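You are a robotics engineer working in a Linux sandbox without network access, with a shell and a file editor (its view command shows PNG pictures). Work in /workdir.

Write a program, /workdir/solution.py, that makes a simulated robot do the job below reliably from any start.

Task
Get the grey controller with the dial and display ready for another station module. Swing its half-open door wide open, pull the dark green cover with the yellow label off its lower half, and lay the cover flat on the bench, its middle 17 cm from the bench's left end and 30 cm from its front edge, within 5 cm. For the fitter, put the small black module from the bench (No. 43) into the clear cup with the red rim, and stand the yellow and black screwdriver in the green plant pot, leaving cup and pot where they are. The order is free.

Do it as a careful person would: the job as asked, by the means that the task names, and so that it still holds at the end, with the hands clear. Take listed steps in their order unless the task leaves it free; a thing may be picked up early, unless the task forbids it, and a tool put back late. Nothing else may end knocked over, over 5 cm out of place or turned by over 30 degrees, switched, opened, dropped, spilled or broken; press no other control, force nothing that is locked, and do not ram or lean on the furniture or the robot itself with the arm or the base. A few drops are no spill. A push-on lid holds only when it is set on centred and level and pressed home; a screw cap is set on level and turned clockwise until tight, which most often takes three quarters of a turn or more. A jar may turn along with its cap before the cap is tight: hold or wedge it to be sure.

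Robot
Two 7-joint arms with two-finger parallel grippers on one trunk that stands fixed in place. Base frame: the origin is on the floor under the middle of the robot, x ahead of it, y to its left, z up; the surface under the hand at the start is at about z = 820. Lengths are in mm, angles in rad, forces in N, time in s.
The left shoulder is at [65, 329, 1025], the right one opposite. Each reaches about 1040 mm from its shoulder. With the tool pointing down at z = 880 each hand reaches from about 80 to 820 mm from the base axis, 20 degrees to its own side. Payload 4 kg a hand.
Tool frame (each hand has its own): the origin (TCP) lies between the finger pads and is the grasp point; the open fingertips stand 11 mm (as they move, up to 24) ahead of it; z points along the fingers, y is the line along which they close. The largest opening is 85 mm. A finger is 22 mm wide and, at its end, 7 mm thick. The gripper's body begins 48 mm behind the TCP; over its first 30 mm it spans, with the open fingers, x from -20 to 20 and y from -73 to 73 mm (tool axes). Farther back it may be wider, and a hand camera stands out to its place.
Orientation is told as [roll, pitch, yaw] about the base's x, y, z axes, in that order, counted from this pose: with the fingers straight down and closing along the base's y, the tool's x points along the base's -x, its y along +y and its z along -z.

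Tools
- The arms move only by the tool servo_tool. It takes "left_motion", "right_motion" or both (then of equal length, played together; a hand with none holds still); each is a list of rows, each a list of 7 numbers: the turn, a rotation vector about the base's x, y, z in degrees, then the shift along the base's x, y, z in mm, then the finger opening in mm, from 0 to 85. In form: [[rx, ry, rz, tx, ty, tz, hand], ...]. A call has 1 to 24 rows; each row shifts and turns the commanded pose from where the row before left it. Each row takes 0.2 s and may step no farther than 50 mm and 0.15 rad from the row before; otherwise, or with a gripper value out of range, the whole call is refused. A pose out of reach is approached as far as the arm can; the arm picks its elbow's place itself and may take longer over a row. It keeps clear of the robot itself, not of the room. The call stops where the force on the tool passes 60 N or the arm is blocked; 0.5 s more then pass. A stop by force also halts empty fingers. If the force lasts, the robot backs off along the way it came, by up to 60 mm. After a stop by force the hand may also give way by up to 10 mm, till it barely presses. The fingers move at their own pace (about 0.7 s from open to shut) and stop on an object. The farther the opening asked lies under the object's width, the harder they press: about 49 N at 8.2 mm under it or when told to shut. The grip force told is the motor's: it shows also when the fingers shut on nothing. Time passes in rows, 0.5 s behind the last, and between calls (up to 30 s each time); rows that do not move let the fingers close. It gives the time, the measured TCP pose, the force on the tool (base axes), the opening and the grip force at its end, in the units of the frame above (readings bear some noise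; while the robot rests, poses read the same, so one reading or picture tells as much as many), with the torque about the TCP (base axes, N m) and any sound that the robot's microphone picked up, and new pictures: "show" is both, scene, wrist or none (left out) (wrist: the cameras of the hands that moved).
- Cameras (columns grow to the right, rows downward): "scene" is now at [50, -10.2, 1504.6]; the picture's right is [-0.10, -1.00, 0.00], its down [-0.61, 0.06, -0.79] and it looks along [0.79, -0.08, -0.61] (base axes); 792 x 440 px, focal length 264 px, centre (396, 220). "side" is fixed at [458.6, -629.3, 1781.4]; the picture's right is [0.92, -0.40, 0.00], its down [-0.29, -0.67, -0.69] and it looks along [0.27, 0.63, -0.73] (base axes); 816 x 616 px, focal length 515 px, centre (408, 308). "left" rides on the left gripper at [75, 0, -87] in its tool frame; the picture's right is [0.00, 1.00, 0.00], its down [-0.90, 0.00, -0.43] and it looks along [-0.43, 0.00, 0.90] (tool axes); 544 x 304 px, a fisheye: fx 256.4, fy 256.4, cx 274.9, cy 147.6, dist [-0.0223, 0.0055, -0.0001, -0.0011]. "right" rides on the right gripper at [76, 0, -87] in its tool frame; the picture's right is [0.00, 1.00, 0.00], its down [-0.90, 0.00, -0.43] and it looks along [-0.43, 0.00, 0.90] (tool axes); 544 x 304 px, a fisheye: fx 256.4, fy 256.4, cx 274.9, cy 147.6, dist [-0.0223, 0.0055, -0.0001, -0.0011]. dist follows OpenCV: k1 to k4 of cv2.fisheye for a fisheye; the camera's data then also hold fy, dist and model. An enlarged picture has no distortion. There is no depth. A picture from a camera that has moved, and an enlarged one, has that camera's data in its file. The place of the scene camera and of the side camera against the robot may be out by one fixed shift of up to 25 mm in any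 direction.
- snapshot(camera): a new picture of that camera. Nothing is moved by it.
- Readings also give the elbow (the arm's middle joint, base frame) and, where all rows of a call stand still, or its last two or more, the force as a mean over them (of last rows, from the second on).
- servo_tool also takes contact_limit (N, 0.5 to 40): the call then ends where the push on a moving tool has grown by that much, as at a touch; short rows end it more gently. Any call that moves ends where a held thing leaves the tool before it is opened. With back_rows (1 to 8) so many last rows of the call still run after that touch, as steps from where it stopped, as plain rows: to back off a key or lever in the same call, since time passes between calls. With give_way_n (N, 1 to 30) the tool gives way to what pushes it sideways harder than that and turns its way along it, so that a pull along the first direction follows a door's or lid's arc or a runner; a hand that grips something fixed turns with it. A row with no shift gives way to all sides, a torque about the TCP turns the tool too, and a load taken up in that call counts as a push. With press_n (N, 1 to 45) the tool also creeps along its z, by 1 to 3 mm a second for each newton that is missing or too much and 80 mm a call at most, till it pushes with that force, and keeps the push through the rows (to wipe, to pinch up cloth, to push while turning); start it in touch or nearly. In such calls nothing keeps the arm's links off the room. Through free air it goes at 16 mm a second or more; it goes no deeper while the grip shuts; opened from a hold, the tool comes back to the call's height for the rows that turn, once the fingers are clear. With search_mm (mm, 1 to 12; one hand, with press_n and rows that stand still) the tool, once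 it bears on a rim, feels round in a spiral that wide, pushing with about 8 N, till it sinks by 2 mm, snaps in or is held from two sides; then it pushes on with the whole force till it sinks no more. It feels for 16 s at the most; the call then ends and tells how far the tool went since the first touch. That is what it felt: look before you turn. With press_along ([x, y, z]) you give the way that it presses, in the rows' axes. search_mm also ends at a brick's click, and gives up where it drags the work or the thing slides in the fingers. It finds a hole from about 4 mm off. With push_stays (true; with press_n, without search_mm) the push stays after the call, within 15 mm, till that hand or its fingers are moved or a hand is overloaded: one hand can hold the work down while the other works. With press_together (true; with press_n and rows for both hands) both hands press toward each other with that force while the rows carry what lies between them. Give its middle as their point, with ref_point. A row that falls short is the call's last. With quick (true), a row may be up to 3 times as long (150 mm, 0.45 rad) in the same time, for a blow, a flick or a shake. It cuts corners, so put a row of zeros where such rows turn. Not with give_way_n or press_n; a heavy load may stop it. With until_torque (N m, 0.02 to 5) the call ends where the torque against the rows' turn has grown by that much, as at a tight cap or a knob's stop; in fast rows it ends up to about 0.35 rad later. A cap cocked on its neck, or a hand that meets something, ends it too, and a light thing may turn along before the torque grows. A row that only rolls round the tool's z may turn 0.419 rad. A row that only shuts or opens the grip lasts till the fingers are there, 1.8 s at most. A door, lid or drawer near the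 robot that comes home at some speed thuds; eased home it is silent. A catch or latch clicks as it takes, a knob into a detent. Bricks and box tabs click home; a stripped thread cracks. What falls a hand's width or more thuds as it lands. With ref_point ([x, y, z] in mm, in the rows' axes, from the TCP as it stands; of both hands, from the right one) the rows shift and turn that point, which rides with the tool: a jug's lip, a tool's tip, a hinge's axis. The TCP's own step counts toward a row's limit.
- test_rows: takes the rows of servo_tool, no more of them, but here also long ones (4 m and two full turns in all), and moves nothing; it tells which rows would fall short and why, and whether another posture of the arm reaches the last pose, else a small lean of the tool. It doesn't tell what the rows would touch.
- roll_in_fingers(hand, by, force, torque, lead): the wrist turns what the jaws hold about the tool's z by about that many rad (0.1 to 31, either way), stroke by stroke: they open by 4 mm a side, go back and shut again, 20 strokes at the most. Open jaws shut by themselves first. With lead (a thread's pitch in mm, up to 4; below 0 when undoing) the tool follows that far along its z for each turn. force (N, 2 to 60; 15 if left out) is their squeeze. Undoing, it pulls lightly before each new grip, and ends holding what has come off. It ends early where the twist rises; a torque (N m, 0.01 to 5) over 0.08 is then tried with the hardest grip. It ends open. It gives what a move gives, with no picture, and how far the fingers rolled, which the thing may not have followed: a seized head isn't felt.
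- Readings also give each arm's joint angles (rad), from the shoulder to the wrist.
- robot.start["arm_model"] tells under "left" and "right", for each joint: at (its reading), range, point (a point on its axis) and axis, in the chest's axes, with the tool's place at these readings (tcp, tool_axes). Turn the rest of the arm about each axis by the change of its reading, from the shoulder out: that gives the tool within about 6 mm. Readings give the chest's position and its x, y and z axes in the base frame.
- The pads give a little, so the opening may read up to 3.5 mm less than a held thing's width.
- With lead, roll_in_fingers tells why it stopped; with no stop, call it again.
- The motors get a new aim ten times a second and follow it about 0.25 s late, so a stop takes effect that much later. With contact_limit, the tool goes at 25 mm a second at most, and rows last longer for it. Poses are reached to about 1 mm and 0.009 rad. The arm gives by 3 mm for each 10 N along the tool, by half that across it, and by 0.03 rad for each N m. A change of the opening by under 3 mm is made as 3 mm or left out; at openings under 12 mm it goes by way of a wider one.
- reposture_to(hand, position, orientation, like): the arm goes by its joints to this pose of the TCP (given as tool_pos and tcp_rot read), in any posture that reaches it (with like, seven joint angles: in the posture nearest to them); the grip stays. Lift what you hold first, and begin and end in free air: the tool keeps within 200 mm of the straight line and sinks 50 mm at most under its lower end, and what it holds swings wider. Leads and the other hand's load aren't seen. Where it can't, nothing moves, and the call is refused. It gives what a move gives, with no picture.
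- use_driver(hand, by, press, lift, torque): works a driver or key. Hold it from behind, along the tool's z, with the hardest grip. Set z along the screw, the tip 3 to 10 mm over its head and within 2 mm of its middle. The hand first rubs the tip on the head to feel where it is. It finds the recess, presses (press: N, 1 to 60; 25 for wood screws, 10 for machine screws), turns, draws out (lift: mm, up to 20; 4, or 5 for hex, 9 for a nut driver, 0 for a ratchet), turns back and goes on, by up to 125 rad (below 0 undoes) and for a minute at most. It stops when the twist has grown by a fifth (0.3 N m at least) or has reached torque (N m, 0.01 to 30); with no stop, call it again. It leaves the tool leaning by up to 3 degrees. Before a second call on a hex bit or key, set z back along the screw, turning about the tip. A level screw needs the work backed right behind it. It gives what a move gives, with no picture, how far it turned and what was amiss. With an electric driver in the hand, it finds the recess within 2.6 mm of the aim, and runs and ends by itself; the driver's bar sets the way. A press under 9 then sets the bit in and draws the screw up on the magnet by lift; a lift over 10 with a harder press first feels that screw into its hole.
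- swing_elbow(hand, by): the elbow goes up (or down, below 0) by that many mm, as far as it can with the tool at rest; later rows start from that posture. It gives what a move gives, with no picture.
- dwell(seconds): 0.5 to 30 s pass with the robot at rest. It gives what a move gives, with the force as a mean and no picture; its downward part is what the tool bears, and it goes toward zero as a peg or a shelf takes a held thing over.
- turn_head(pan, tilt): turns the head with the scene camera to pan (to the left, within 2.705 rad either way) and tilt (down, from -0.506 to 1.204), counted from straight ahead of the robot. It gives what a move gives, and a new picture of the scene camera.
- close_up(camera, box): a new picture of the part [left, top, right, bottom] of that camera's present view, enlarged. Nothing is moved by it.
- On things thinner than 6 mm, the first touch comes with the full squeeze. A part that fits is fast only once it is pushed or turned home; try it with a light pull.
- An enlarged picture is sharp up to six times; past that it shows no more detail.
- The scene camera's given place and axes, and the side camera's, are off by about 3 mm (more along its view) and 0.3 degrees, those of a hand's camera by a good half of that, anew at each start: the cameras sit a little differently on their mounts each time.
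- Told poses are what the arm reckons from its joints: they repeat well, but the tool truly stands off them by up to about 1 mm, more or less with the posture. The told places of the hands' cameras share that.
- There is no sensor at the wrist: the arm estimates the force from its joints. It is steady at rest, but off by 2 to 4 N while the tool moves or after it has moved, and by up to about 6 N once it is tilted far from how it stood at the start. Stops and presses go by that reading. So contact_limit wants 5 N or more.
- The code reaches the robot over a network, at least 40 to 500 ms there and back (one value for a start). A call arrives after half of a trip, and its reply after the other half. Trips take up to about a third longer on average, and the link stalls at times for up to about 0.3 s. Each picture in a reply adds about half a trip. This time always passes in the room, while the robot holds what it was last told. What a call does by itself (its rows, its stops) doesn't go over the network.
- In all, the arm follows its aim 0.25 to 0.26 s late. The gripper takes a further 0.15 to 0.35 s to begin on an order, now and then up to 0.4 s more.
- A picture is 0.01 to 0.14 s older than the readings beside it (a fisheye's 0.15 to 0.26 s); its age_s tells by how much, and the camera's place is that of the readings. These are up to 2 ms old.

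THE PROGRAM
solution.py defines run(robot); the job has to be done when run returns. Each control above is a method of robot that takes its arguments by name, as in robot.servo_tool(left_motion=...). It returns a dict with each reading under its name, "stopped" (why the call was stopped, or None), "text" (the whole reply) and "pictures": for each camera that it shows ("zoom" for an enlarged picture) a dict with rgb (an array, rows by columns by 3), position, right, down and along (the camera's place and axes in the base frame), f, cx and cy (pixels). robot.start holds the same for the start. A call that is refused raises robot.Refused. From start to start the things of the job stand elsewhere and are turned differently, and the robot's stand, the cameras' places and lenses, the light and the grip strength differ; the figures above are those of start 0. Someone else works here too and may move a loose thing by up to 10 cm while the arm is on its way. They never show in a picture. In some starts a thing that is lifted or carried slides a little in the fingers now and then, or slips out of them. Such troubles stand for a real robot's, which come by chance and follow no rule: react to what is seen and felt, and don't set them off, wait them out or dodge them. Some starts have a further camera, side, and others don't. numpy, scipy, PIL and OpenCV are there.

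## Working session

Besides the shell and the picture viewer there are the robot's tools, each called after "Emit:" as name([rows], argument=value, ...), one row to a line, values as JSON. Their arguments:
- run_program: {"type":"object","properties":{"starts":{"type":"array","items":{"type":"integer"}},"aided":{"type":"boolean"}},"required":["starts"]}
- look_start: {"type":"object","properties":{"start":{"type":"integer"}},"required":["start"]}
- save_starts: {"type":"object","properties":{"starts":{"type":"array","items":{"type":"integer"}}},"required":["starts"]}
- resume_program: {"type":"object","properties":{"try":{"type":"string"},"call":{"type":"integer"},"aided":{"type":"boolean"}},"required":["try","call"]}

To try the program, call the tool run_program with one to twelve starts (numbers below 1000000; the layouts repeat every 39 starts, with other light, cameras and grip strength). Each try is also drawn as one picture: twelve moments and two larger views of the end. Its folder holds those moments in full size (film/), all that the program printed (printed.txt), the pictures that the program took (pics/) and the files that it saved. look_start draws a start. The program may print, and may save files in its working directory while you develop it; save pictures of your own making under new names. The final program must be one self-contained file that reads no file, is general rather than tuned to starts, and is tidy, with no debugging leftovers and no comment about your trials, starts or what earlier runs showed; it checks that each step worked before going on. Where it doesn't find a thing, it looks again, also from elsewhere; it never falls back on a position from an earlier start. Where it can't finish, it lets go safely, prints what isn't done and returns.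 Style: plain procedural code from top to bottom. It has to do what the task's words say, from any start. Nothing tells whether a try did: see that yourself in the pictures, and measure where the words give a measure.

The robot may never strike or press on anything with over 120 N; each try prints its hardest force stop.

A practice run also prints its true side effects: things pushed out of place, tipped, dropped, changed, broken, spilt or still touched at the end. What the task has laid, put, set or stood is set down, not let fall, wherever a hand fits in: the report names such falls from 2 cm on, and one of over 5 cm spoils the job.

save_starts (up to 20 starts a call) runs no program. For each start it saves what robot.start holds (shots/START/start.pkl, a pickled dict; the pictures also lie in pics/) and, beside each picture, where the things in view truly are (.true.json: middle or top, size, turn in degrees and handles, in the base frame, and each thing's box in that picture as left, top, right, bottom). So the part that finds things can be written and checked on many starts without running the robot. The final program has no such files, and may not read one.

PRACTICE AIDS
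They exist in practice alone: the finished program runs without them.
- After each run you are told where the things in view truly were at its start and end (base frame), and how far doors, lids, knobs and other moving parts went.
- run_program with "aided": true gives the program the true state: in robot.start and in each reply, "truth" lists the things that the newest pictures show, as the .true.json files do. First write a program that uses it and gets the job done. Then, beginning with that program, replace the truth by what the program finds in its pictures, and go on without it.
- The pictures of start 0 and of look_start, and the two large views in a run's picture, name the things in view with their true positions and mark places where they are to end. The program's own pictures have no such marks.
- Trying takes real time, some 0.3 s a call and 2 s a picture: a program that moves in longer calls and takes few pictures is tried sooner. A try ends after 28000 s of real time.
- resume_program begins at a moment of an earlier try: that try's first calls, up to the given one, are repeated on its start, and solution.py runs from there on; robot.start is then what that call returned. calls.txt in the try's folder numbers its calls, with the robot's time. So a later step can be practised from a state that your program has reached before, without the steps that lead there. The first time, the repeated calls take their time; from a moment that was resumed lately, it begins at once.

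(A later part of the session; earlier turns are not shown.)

Emit:
run_program(starts=[29,30,32,35], aided=true)

```text
start 29: the program ran to its end; ended at 824 s after 317 calls; force stops 0; side effects: terminal cover was dropped, not set down; terminal cover doesn't lie flat; terminal cover was let fall 35 cm into its place; picture: runs/015_start29/film.png
truly, at the start (base frame, mm): controller door middle [725.0, 249.0, 1277.0], turned to 80.0 degrees (shut 0.0, open 165.0); terminal cover middle [874.0, 70.0, 1224.0], turned -90.0 degrees; bench top top [565.0, -380.0, 820.0], turned -90.0 degrees; station module middle [613.0, 175.0, 837.0], turned -82.0 degrees; catch cup middle [521.0, -1.0, 868.0], turned -17.0 degrees; flat screwdriver middle [332.0, 241.0, 835.0], turned 87.0 degrees; plastic plant pot middle [466.0, -384.0, 880.0], turned -173.0 degrees; door latch middle [603.0, 234.0, 1258.0], turned to 0.0 degrees (shut 90.0, open 0.0); sponge middle [330.0, -500.0, 836.0]; catch cup middle [655.0, -510.0, 868.0], turned -90.0 degrees; block battery middle [616.0, -149.0, 828.0], turned -70.0 degrees
truly, at the end (base frame, mm): controller door middle [839.0, 407.0, 1277.0], turned to 160.3 degrees (shut 0.0, open 165.0); terminal cover middle [818.0, 129.0, 845.0], turned -81.0 degrees; bench top top [565.0, -380.0, 820.0], turned -90.0 degrees; station module middle [613.0, 175.0, 837.0], turned -82.0 degrees; catch cup middle [521.0, -1.0, 868.0], turned -17.0 degrees; flat screwdriver middle [332.0, 241.0, 835.0], turned 87.0 degrees; plastic plant pot middle [466.0, -384.0, 880.0], turned -173.0 degrees; insulating tape middle [300.0, -700.0, 829.0], turned -90.0 degrees; cross screwdriver middle [270.0, -950.0, 835.0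], turned -90.0 degrees; barbed elbow middle [487.0, -802.0, 831.0], turned -90.0 degrees; barbed tee middle [487.0, -868.0, 831.0], turned -90.0 degrees; samples tray middle [510.0, -840.0, 840.0], turned -90.0 degrees; sponge middle [330.0, -500.0, 836.0]; pipe offcut middle [500.0, -660.0, 828.0], turned -60.0 degrees
truly, parts that move: controller door turns from 0 (shut) to 165 (open) degrees: 80 at the start, 80 to 160.3 on the way, 160.3 at the end; door latch turns from 90 (shut) to 0 (open) degrees: 0 at the start, 0 to 0 on the way, 0 at the end; station one bleed lever turns from 0 (shut) to 90 (open) degrees: 0 at the start, 0 to 0 on the way, 0 at the end; drip timer door turns from 0 (shut) to 115 (open) degrees: 0 at the start, 0 to 0 on the way, -0 at the end; station three bleed lever turns from 0 (shut) to 90 (open) degrees: 0 at the start, 0 to 0 on the way, 0 at the end; controller dial turns from 0 (shut) to 315 (open) degrees: 0 at the start, 0 to 0 on the way, 0 at the end; receiver antenna turns from 0 (shut) to 90 (open) degrees: 0 at the start, 0 to 0 on the way, 0 at the end; controller start button slides from 0 (shut) to 2 (open) mm: -0 at the start, -0 to -0 on the way, -0 at the end

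start 30: the program ran to its end; ended at 201 s after 95 calls; force stops 0; side effects: none; picture: runs/015_start30/film.png
truly, at the start (base frame, mm): controller door middle [725.0, 199.0, 1277.0], turned to 80.0 degrees (shut 0.0, open 165.0); terminal cover middle [874.0, 20.0, 1224.0], turned -90.0 degrees; bench top top [565.0, -430.0, 820.0], turned -90.0 degrees; station module middle [613.0, 125.0, 837.0], turned -82.0 degrees; catch cup middle [631.0, -108.0, 868.0], turned -153.0 degrees; flat screwdriver middle [229.0, 210.0, 835.0], turned 97.0 degrees; plastic plant pot middle [450.0, -122.0, 880.0], turned -142.0 degrees; door latch middle [603.0, 184.0, 1258.0], turned to 0.0 degrees (shut 90.0, open 0.0); sponge middle [330.0, -550.0, 836.0]; block battery middle [616.0, -199.0, 828.0], turned -70.0 degrees; catch cup middle [655.0, -560.0, 868.0], turned -90.0 degrees
truly, at the end (base frame, mm): controller door middle [841.0, 358.0, 1277.0], turned to 161.0 degrees (shut 0.0, open 165.0); terminal cover middle [489.0, 175.0, 829.0], turned -90.0 degrees; bench top top [565.0, -430.0, 820.0], turned -90.0 degrees; station module middle [613.0, 125.0, 837.0], turned -82.0 degrees; catch cup middle [631.0, -108.0, 868.0], turned -153.0 degrees; flat screwdriver middle [229.0, 210.0, 835.0], turned 97.0 degrees; plastic plant pot middle [450.0, -122.0, 880.0], turned -142.0 degrees; insulating tape middle [300.0, -750.0, 829.0], turned -90.0 degrees; cross screwdriver middle [270.0, -1000.0, 835.0], turned -90.0 degrees; sponge middle [330.0, -550.0, 836.0]; barbed elbow middle [487.0, -852.0, 831.0], turned -90.0 degrees; barbed tee middle [487.0, -918.0, 831.0], turned -90.0 degrees; pipe offcut middle [500.0, -710.0, 828.0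], turned -60.0 degrees; samples tray middle [510.0, -890.0, 840.0], turned -90.0 degrees
truly, parts that move: controller door turns from 0 (shut) to 165 (open) degrees: 80 at the start, 80 to 161 on the way, 161 at the end; door latch turns from 90 (shut) to 0 (open) degrees: 0 at the start, 0 to 0 on the way, 0 at the end; station one bleed lever turns from 0 (shut) to 90 (open) degrees: 0 at the start, 0 to 0 on the way, 0 at the end; drip timer door turns from 0 (shut) to 115 (open) degrees: 0 at the start, 0 to 0 on the way, 0 at the end; controller dial turns from 0 (shut) to 315 (open) degrees: 0 at the start, 0 to 0 on the way, 0 at the end; station three bleed lever turns from 0 (shut) to 90 (open) degrees: 0 at the start, 0 to 0 on the way, 0 at the end; receiver antenna turns from 0 (shut) to 90 (open) degrees: 0 at the start, 0 to 0 on the way, 0 at the end; controller start button slides from 0 (shut) to 2 (open) mm: -0 at the start, -0 to -0 on the way, -0 at the end

start 32: the program ran to its end; ended at 852 s after 324 calls; force stops 0; side effects: terminal cover was dropped, not set down; terminal cover doesn't lie flat; terminal cover was let fall 31 cm into its place; picture: runs/015_start32/film.png
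truly, at the start (base frame, mm): controller door middle [775.0, 149.0, 1277.0], turned to 80.0 degrees (shut 0.0, open 165.0); terminal cover middle [924.0, -30.0, 1224.0], turned -90.0 degrees; bench top top [615.0, -480.0, 820.0], turned -90.0 degrees; station module middle [663.0, 75.0, 837.0], turned -82.0 degrees; catch cup middle [541.0, -184.0, 868.0], turned -127.0 degrees; flat screwdriver middle [290.0, 87.0, 835.0], turned -70.0 degrees; plastic plant pot middle [716.0, -387.0, 880.0], turned 14.0 degrees; door latch middle [653.0, 134.0, 1258.0], turned to 0.0 degrees (shut 90.0, open 0.0); sponge middle [380.0, -600.0, 836.0]; block battery middle [666.0, -249.0, 828.0], turned -70.0 degrees
truly, at the end (base frame, mm): controller door middle [892.0, 308.0, 1277.0], turned to 161.5 degrees (shut 0.0, open 165.0); terminal cover middle [847.0, -9.0, 826.0], turned -105.0 degrees; bench top top [615.0, -480.0, 820.0], turned -90.0 degrees; station module middle [663.0, 75.0, 837.0], turned -82.0 degrees; catch cup middle [541.0, -184.0, 868.0], turned -127.0 degrees; flat screwdriver middle [290.0, 87.0, 835.0], turned -70.0 degrees; plastic plant pot middle [716.0, -387.0, 880.0], turned 14.0 degrees; insulating tape middle [350.0, -800.0, 829.0], turned -90.0 degrees; sponge middle [380.0, -600.0, 836.0]; cross screwdriver middle [320.0, -1050.0, 835.0], turned -90.0 degrees
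truly, parts that move: controller door turns from 0 (shut) to 165 (open) degrees: 80 at the start, 80 to 161.5 on the way, 161.5 at the end; door latch turns from 90 (shut) to 0 (open) degrees: 0 at the start, 0 to 0 on the way, 0 at the end; station one bleed lever turns from 0 (shut) to 90 (open) degrees: 0 at the start, 0 to 0 on the way, 0 at the end; drip timer door turns from 0 (shut) to 115 (open) degrees: 0 at the start, 0 to 0 on the way, 0 at the end; controller dial turns from 0 (shut) to 315 (open) degrees: 0 at the start, 0 to 0 on the way, 0 at the end; receiver antenna turns from 0 (shut) to 90 (open) degrees: 0 at the start, 0 to 0 on the way, 0 at the end; controller start button slides from 0 (shut) to 2 (open) mm: -0 at the start, -0 to -0 on the way, -0 at the end; station three bleed lever turns from 0 (shut) to 90 (open) degrees: 0 at the start, 0 to 0 on the way, 0 at the end

start 35: the program ran to its end; ended at 792 s after 319 calls; force stops 0; side effects: terminal cover was dropped, not set down; terminal cover was let fall 36 cm into its place; picture: runs/015_start35/film.png
truly, at the start (base frame, mm): controller door middle [825.0, 149.0, 1277.0], turned to 80.0 degrees (shut 0.0, open 165.0); terminal cover middle [974.0, -30.0, 1224.0], turned -90.0 degrees; bench top top [665.0, -480.0, 820.0], turned -90.0 degrees; station module middle [713.0, 75.0, 837.0], turned -82.0 degrees; catch cup middle [584.0, -94.0, 868.0], turned -79.0 degrees; flat screwdriver middle [389.0, 165.0, 835.0], turned 2.0 degrees; plastic plant pot middle [578.0, -276.0, 880.0], turned 49.0 degrees; sponge middle [430.0, -600.0, 836.0]; door latch middle [703.0, 134.0, 1258.0], turned to 0.0 degrees (shut 90.0, open 0.0)
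truly, at the end (base frame, mm): controller door middle [940.0, 307.0, 1277.0], turned to 160.6 degrees (shut 0.0, open 165.0); terminal cover middle [882.0, -46.0, 829.0], turned -93.0 degrees; bench top top [665.0, -480.0, 820.0], turned -90.0 degrees; station module middle [713.0, 75.0, 837.0], turned -82.0 degrees; catch cup middle [584.0, -94.0, 868.0], turned -79.0 degrees; flat screwdriver middle [389.0, 165.0, 835.0], turned 2.0 degrees; plastic plant pot middle [578.0, -276.0, 880.0], turned 49.0 degrees; insulating tape middle [400.0, -800.0, 829.0], turned -90.0 degrees; sponge middle [430.0, -600.0, 836.0]; cross screwdriver middle [370.0, -1050.0, 835.0], turned -90.0 degrees
truly, parts that move: controller door turns from 0 (shut) to 165 (open) degrees: 80 at the start, 80 to 160.6 on the way, 160.6 at the end; door latch turns from 90 (shut) to 0 (open) degrees: 0 at the start, 0 to 0 on the way, 0 at the end; controller dial turns from 0 (shut) to 315 (open) degrees: 0 at the start, 0 to 0 on the way, 0 at the end; controller start button slides from 0 (shut) to 2 (open) mm: -0 at the start, -0 to -0 on the way, -0 at the end; drip timer door turns from 0 (shut) to 115 (open) degrees: 0 at the start, 0 to 0 on the way, 0 at the end; next button slides from 0 (shut) to 2 (open) mm: -0 at the start, -0 to -0 on the way, -0 at the end; program slider slides from 0 (shut) to 20 (open) mm: 0 at the start, 0 to 0 on the way, 0 at the end; plus button slides from 0 (shut) to 2 (open) mm: -0 at the start, -0 to -0 on the way, -0 at the end
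```

```bash
cd /workdir && python3 ev.py '015_*' | cut -c1-250; for r in runs/015_*; do grep -A6 DROP $r/printed.txt | grep -e DROP -e 'T term'; done
```

```text
015_start29 D22 C37 C84 C113 C142 C200 C229 C258 C287 n=317 ['Not done: lay the cover on the bench'] cup5 pot6 scr2 cov2 | 50:thud
015_start30 D26 C41 C68 n=95 ['All done.'] cup7 pot3 scr4 cov7 | 14:refused 57:thud
015_start32 D23 C43 C91 C120 C149 C208 C237 C266 C295 n=324 ['Not done: lay the cover on the bench'] cup3 pot7 scr1 cov6 | 25:refused 27:refused 57:thud
015_start35 D22 C39 C86 C115 C144 C202 C231 C260 C289 n=319 ['Not done: lay the cover on the bench'] cup1 pot2 scr2 cov3 | 52:thud
DROP 0.027661970907816837
  T terminal cover [822.0, 131.0, 852.0] -82.0 28 
  T terminal cover [818.0, 129.0, 845.0] -81.0 18 
DROP 0.0898917905126782
  T terminal cover [718.0, 51.0, 829.0] -126.0 0 
DROP 0.15137960085694582
  T terminal cover [852.0, -21.0, 859.0] -59.0 127 
  T terminal cover [847.0, -9.0, 826.0] -105.0 168 
DROP 0.11946427194737735
  T terminal cover [882.0, -46.0, 829.0] -93.0 0 
```

```bash
cd /workdir && ls && cat build.sh && wc -l src/* && cat src/a_head.py src/b_motion.py
```

```text
__pycache__
build.sh
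dev
ed.py
ev.py
lg.sh
mont.py
pics
runs
shots
solution.py
src
start0
summ.py
summ2.py
#!/bin/bash
cd /workdir
if [ "$1" = final ]; then cat src/*.py | grep -v '^ *note(' > solution.py; else cat src/*.py dev/log2.py $2 > solution.py; fi
python3 -m py_compile solution.py && wc -l solution.py
   23 src/a_head.py
  333 src/b_motion.py
  163 src/c_camera.py
  224 src/d_find.py
  182 src/e_survey.py
  382 src/f_jobs.py
 1307 total
"""Opens the controller, lays its cover on the bench, and puts module and screwdriver away.

Lengths are in mm, in the robot's base frame. A pose is a pair (place, axes as columns).
"""
import itertools

import cv2
import numpy as np
from scipy import ndimage, optimize
from scipy.spatial.transform import Rotation

HANDS = ("left", "right")
UP = np.array([0.0, 0.0, 1.0])
BENCH_Z = 820.0
WOOD = np.array([205.0, 182.0, 147.0])  # the bench top's colour to a camera without a cast
TIPS = 24.0  # how far nearly shut fingertips stand ahead of the TCP
PARKED = np.array([-1.25, 0.3, 0.0, 1.2, 0.0, 1.5, 0.0])  # joints: aside, out of the head's view

state = {}  # the robot, its last readings and the openings asked of it
things = {}  # name -> pose in which a thing was last seen
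room = {}  # name -> solid that the arms keep clear of
gains = {}  # camera -> factors for red, green and blue
dice = np.random.default_rng(0)


# ---------------------------------------------------------------- geometry

def unit(vector):
    return vector / np.linalg.norm(vector, axis=-1, keepdims=True)


def heading(degrees):
    """The level unit vector that points so many degrees left of straight ahead."""
    return np.array([np.cos(np.radians(degrees)), np.sin(np.radians(degrees)), 0.0])


def bearing(vector):
    return np.degrees(np.arctan2(vector[1], vector[0]))


def turn(axis, degrees):
    return Rotation.from_rotvec(np.multiply.outer(degrees, axis), degrees=True).as_matrix()


def axes_from(z, x):
    """Right-handed axes with this z, and an x as near as can be to the one given."""
    y = unit(np.cross(z, x))
    return np.column_stack([np.cross(y, unit(z)), y, unit(z)])


def leaning(bearing_deg, tilt_deg, camera_side=1):
    """Tool axes: fingers tilted from straight down toward a bearing, camera ahead (1) or behind."""
    ahead = heading(bearing_deg)
    return turn(np.cross(ahead, UP), tilt_deg) @ axes_from(-UP, camera_side * ahead)


def backed(pose, distance):
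    return pose[0] - distance * pose[1][:, 2], pose[1]


def raised(pose, height):
    return pose[0] + height * UP, pose[1]


def placed(points, pose):
    """Points given in a thing's own axes, in the base frame."""
    return pose[0] + np.asarray(points) @ pose[1].T


def compose(pose, inner):
    """A pose given in another pose's axes, in the base frame."""
    return placed(inner[0], pose), pose[1] @ inner[1]


def relative(pose, other):
    """Another pose in this pose's axes."""
    return (other[0] - pose[0]) @ pose[1], pose[1].T @ other[1]


def is_near(pose, other, distance, degrees):
    cosine = (np.sum(pose[1] * other[1]) - 1) / 2
    return np.linalg.norm(pose[0] - other[0]) < distance and cosine > np.cos(np.radians(degrees))


def block(low, high):
    return np.array(list(itertools.product(*zip(low, high))), float)


def level_grid(window, height):
    """Places 1 mm apart at one height; a window is a pair of their least and greatest x and y."""
    return np.dstack(np.meshgrid(*map(np.arange, *window), [height], indexing="ij"))


def rings(*sections):
    """Points of a thing that is round about its z, from pairs of height and radius."""
    return np.array([radius * heading(angle) + z * UP for z, radius in sections for angle in range(0, 360, 12)])


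def solid(middle, half_size, yaw=0.0, radius=0.0):
    """An upright box, widened all round by a radius; a cylinder is a widened upright line."""
    return np.array(middle, float), np.array(half_size, float), turn(UP, yaw), radius


def distance_to(shape, points):
    middle, half_size, axes, radius = shape
    beyond = np.abs((points - middle) @ axes) - half_size
    side = np.linalg.norm(np.maximum(beyond[..., :2], 0), axis=-1) - radius
    return np.hypot(np.maximum(side, 0), np.maximum(beyond[..., 2], 0))


# ---------------------------------------------------------------- the robot

def call(name, **arguments):
    reply = getattr(state["robot"], name)(**arguments)
    state["readings"].update(reply)
    return reply


def reading(hand, name):
    return np.array(state["readings"][f"{hand}_{name}"], float)


def tool_pose(hand):
    turned = Rotation.from_euler("xyz", reading(hand, "tcp_rot")).as_matrix()
    return reading(hand, "tool_pos"), turned * [-1, 1, -1]


def forward(hand, joints):
    """For rows of joint angles: the tool's places and axes, the joints' points and axes."""
    arm = state["robot"].start["arm_model"][hand]
    axes = np.tile(np.transpose(state["readings"]["chest axes"]), (len(joints), 1, 1))
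    origin = np.array(state["readings"]["chest position"])
    points, hinges = [], []
    for point, axis, change in zip(arm["point"], unit(np.array(arm["axis"])), (joints - arm["at"]).T):
        points.append(axes @ point + origin)
        hinges.append(axes @ axis)
        axes = axes @ turn(axis, np.degrees(change))
        origin = points[-1] - axes @ point
    return (axes @ arm["tcp"] + origin, axes @ np.transpose(arm["tool_axes"]),
            np.stack(points, 1), np.stack(hinges, 1))


def inverse(hand, joints, places, axes, rounds):
    """The least change of the joints that reaches the poses, and the miss that is left."""
    for _ in range(rounds):
        place, tool, points, hinges = forward(hand, joints)
        twist = Rotation.from_matrix(axes @ tool.swapaxes(1, 2)).as_rotvec()
        error = np.hstack([places - place, 300 * twist])
        miss = np.linalg.norm(error, axis=1)
        error *= np.minimum(1, 120 / (miss[:, None] + 1e-9))
        effect = np.concatenate([np.cross(hinges, place[:, None] - points), 300 * hinges], 2)
        square = effect.swapaxes(1, 2) @ effect + 100 * np.eye(6)
        joints = joints + (effect @ np.linalg.solve(square, error[..., None]))[..., 0]
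    return joints, miss


def settled(joints):
    """Whether shoulder and wrist are bent enough for the tool's pose to settle these postures."""
    return np.abs(joints[..., [1, 5]]).min(-1) > 0.2


def arm_balls(hand, joints):
    """Balls that cover the arm, the gripper's body and its cameras: middles and radii."""
    place, tool, points, _ = forward(hand, joints)
    share = np.linspace(0.2, 1, 5)[:, None]
    limbs = [points[:, None, a] * (1 - share) + points[:, None, b] * share for a, b in ((1, 3), (3, 5))]
    on_tool = np.array([[0, 0, -255, 45], [0, 0, -200, 45], [0, 0, -150, 45], [0, 0, -100, 40],
                        [55, 25, -160, 30], [55, -25, -160, 30], [82, 0, -100, 28],
                        [0, 45, -62, 24], [0, -45, -62, 24], [0, 28, -25, 18], [0, -28, -25, 18]])
    balls = place[:, None] + on_tool[:, :3] @ tool.swapaxes(1, 2)
    return np.concatenate(limbs + [balls], 1), np.r_[[55] * 5, [48] * 5, on_tool[:, 3]]


def leeway(hand, joints, touching=()):
    """How much room postures leave, in mm, to things, to the other arm and to the joints' ends."""
    balls, radii = arm_balls(hand, joints)
    gaps = [(distance_to(shape, balls) - radii).min(1) for name, shape in room.items() if name not in touching]
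    gaps.append((np.minimum(balls - [-400, -950, 0], [1300, 950, 1780] - balls).min(2) - radii).min(1))
    other = HANDS[hand == "left"]
    other_balls, other_radii = arm_balls(other, reading(other, "joint angles")[None])
    apart = np.linalg.norm(balls[:, :, None] - other_balls[0, :14], axis=-1) - other_radii[:14]
    gaps.append((apart.min(2) - radii).min(1) - 50)
    folded = np.linalg.norm(balls[:, 12:, None] - balls[:, None, :3], axis=-1).min(2)
    gaps.append((folded - radii[12:]).min(1) - 75)
    low, high = np.transpose(state["robot"].start["arm_model"][hand]["range"])
    low[3] = 0.3  # a straighter elbow steers badly
    gaps.append(150 * np.minimum(joints - low, high - joints).min(1))
    return np.min(gaps, 0)


def rehearse(hand, joints, routes, touching=()):
    """The least leeway on each route (a list of poses joined by straight moves) from its posture,
    and the postures at their ends."""
    least = np.full(len(routes), np.inf)
    joints = joints.copy()
    for stage in zip(*routes):
        alive = np.flatnonzero(least > 0)
        if not len(alive):
            break
        now = joints[alive]
        place, tool = forward(hand, now)[:2]
        shift = np.array([stage[i][0] for i in alive]) - place
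        twist = Rotation.from_matrix(np.array([stage[i][1] for i in alive]) @ tool.swapaxes(1, 2)).as_rotvec()
        steps = 1 + int(max(np.linalg.norm(shift, axis=1).max() / 50, np.linalg.norm(twist, axis=1).max() / 0.2))
        for share in np.arange(1, steps + 1) / steps:
            axes = Rotation.from_rotvec(share * twist).as_matrix() @ tool
            after, miss = inverse(hand, now, place + share * shift, axes, 3)
            smooth = (miss < 3) & (np.abs(after - now).max(1) < 0.6)
            least[alive] = np.minimum(least[alive], np.where(smooth, leeway(hand, after, touching), -1))
            now = after
        joints[alive] = now
    return least, joints


def postures_for(hand, poses):
    """Postures in which an arm reaches poses: for each, the pose's number and the joint angles."""
    seeds = [[swing, 0.6, -swing, 1.5, 0, bend, 0] for swing in (-0.9, 0, 0.6) for bend in (1, -1)]
    numbers = np.repeat(np.arange(len(poses)), len(seeds))
    places, axes = (np.array(part)[numbers] for part in zip(*poses))
    joints, miss = inverse(hand, np.tile(seeds, (len(poses), 1)), places, axes, 25)
    joints = (joints + np.pi) % (2 * np.pi) - np.pi
    sound = (miss < 1) & settled(joints)
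    return numbers[sound], joints[sound]


def hides(hand, joints, place):
    """Whether an arm in these postures keeps the head from seeing a place."""
    balls, radii = arm_balls(hand, joints)
    sight = unit(state["robot"].start["pictures"]["scene"]["position"] - place)
    return (np.linalg.norm(np.cross(balls - place, sight), axis=2) - radii).min(1) < 45


def effort(hand, postures):
    """The cost of getting into postures: more if far, round things, or with shoulder or wrist nearly straight."""
    now = reading(hand, "joint angles")
    bends = (postures * np.sign(now))[:, [1, 5]]
    blocked = np.any([leeway(hand, now + share * (postures - now)) < 0 for share in (0.4, 0.6, 0.8)], 0)
    return (np.linalg.norm(postures - now, axis=1) + 6 * blocked + 3 * (bends < 0).sum(1)
            + 20 * np.maximum(0.5 - np.abs(bends).min(1), 0))


def choose(options, touching=(), busy_hand=None, watched=None):
    """Picks, from tuples that begin with a cost and a route, the best that an arm can follow.

    Gives the tuple, the hand and its first posture, or None. A busy hand goes on from where it is.
    """
    options = sorted(options, key=lambda option: option[0])
    best, least_cost = None, np.inf
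    for first in range(0, len(options), 50):
        batch = options[first:first + 50]
        if batch[0][0] + 12 > least_cost:
            break
        for hand in [busy_hand] if busy_hand else HANDS:
            now = reading(hand, "joint angles")
            if busy_hand:
                numbers, postures = np.arange(len(batch)), np.tile(now, (len(batch), 1))
            else:
                numbers, postures = postures_for(hand, [option[1][0] for option in batch])
            if not len(numbers):
                continue
            gaps, last_postures = rehearse(hand, postures, [batch[number][1] for number in numbers], touching)
            costs = np.array([option[0] for option in batch])[numbers] + effort(hand, postures)
            costs += np.where(gaps > 0, 200 / gaps.clip(1, 40), np.inf)
            if watched is not None:
                costs += 15 * hides(hand, last_postures, watched)
            if costs.min() < least_cost:
                best, least_cost = (batch[numbers[costs.argmin()]], hand, postures[costs.argmin()]), costs.min()
    note("choose", len(options), best and (best[1], round(best[0][0], 1), round(least_cost, 1), best[2]))
    return best


def way_between(hand, start, goal):
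    """Postures that lead from one to another, well above the bench and round what is in the way, or None."""
    def ways_through(vias):
        return np.concatenate([np.linspace(start, vias, 16, axis=1), np.linspace(vias, goal, 16, axis=1)[:, 1:]], 1)

    via = (start + goal) / 2
    for count, spread in ((400, 0.8), (150, 0.3), (100, 0.15)):
        vias = via + np.linspace(0, spread, count)[:, None] * dice.normal(size=(count, 7))
        ways = ways_through(vias)
        places = forward(hand, ways.reshape(-1, 7))[0].reshape(count, -1, 3)
        by_fingers = np.min([distance_to(shape, places) for shape in room.values()], 0) - 50
        gaps = np.minimum(leeway(hand, ways.reshape(-1, 7)).reshape(count, -1), by_fingers)
        steps = np.linalg.norm(np.diff(places, axis=1), axis=2) + 150 * np.linalg.norm(np.diff(ways, axis=1), axis=2)
        trouble = (np.maximum(60 - gaps, 0) / 12) ** 2 + (np.maximum(1030 - places[..., 2], 0) / 40) ** 2 + 3 * ~settled(ways)
        lacking = np.maximum(min(20, *gaps[0, [0, -1]] - 3) - gaps.min(1), 0)
        costs = (steps * (1 + trouble[:, 1:])).sum(1) + 2000 * ~settled(vias) + 1000 * lacking
        via = vias[costs.argmin()]
    note("way", round(costs.min()), round(gaps[costs.argmin()].min()), via)
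    return ways[costs.argmin()] if lacking[costs.argmin()] < 10 else None


def one_swing(hand, way):
    """Whether a single call of reposture_to keeps to this stretch of a way."""
    places = forward(hand, way)[0]
    stray = np.linalg.norm(places - np.linspace(places[0], places[-1], len(way)), axis=1).max()
    sag = min(places[0, 2], places[-1, 2]) - places[:, 2].min()
    bent = np.abs(way - np.linspace(way[0], way[-1], len(way))).max()
    return stray < 150 and sag < 30 and bent < 0.05 and settled(way[-1]) and way[0, 5] * way[-1, 5] > 0


def swing_along(hand, way):
    """Moves an arm as far along a way as one call will take it. Gives the rest of the way, or None."""
    stops = [i for i in range(1, len(way)) if one_swing(hand, way[:i + 1])]
    if not stops:
        # Rows take a wrist through its straight position more surely than reposture_to does.
        stops = [next((i for i in range(1, len(way)) if settled(way[i]) and abs(way[i, 5]) > 0.4), len(way) - 1)]
        poses = list(zip(*forward(hand, way[1:stops[0] + 1])[:2]))
        gaps, ends = rehearse(hand, reading(hand, "joint angles")[None], [poses])
        if gaps[0] > 0 and np.abs(ends[0] - way[stops[0]]).max() < 0.25:
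            return way[stops[0]:] if move(hand, poses) else None
    while stops:
        rest = way[stops[-1]:]
        place, tool = forward(hand, rest[:1])[:2]
        angles = Rotation.from_matrix(tool[0] * [-1, 1, -1]).as_euler("xyz")
        try:
            reply = call("reposture_to", hand=hand, position=place[0].tolist(),
                         orientation=angles.tolist(), like=rest[0].tolist())
            return None if reply["stopped"] else rest
        except state["robot"].Refused:
            stops = stops[:len(stops) // 2]
    return None


def take_posture(hand, goal):
    """Moves an arm by its joints. Tells whether it got there."""
    for _ in range(3):
        way = way_between(hand, reading(hand, "joint angles"), goal)
        while way is not None and np.abs(way[0] - reading(hand, "joint angles")).max() < 0.3:
            if np.abs(way[0] - goal).max() < 0.01:
                return True
            way = swing_along(hand, way)
    return False


def move(hand, poses, pace=40.0, **options):
    """Moves the tool straight from pose to pose, by pace mm a row. Tells whether it went all the way."""
    place, tool = tool_pose(hand)
    rows = []
    for next_place, next_tool in poses:
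        twist = Rotation.from_matrix(next_tool @ tool.T).as_rotvec(degrees=True)
        shift = next_place - place
        count = 1 + int(max(np.linalg.norm(shift), 6 * np.linalg.norm(twist)) / pace)
        rows += [[*(twist / count).tolist(), *(shift / count).tolist(), state[hand]]] * count
        place, tool = next_place, next_tool
    for first in range(0, len(rows), 24):
        if call("servo_tool", **{hand + "_motion": rows[first:first + 24]}, **options)["stopped"]:
            return False
    return np.linalg.norm(tool_pose(hand)[0] - place) < 8


def grip(hand, opening):
    """Sets the fingers' opening and gives the one that they came to."""
    state[hand] = float(opening)
    call("servo_tool", **{hand + "_motion": [[0, 0, 0, 0, 0, 0, state[hand]]] * 2})
    return float(reading(hand, "width"))
```

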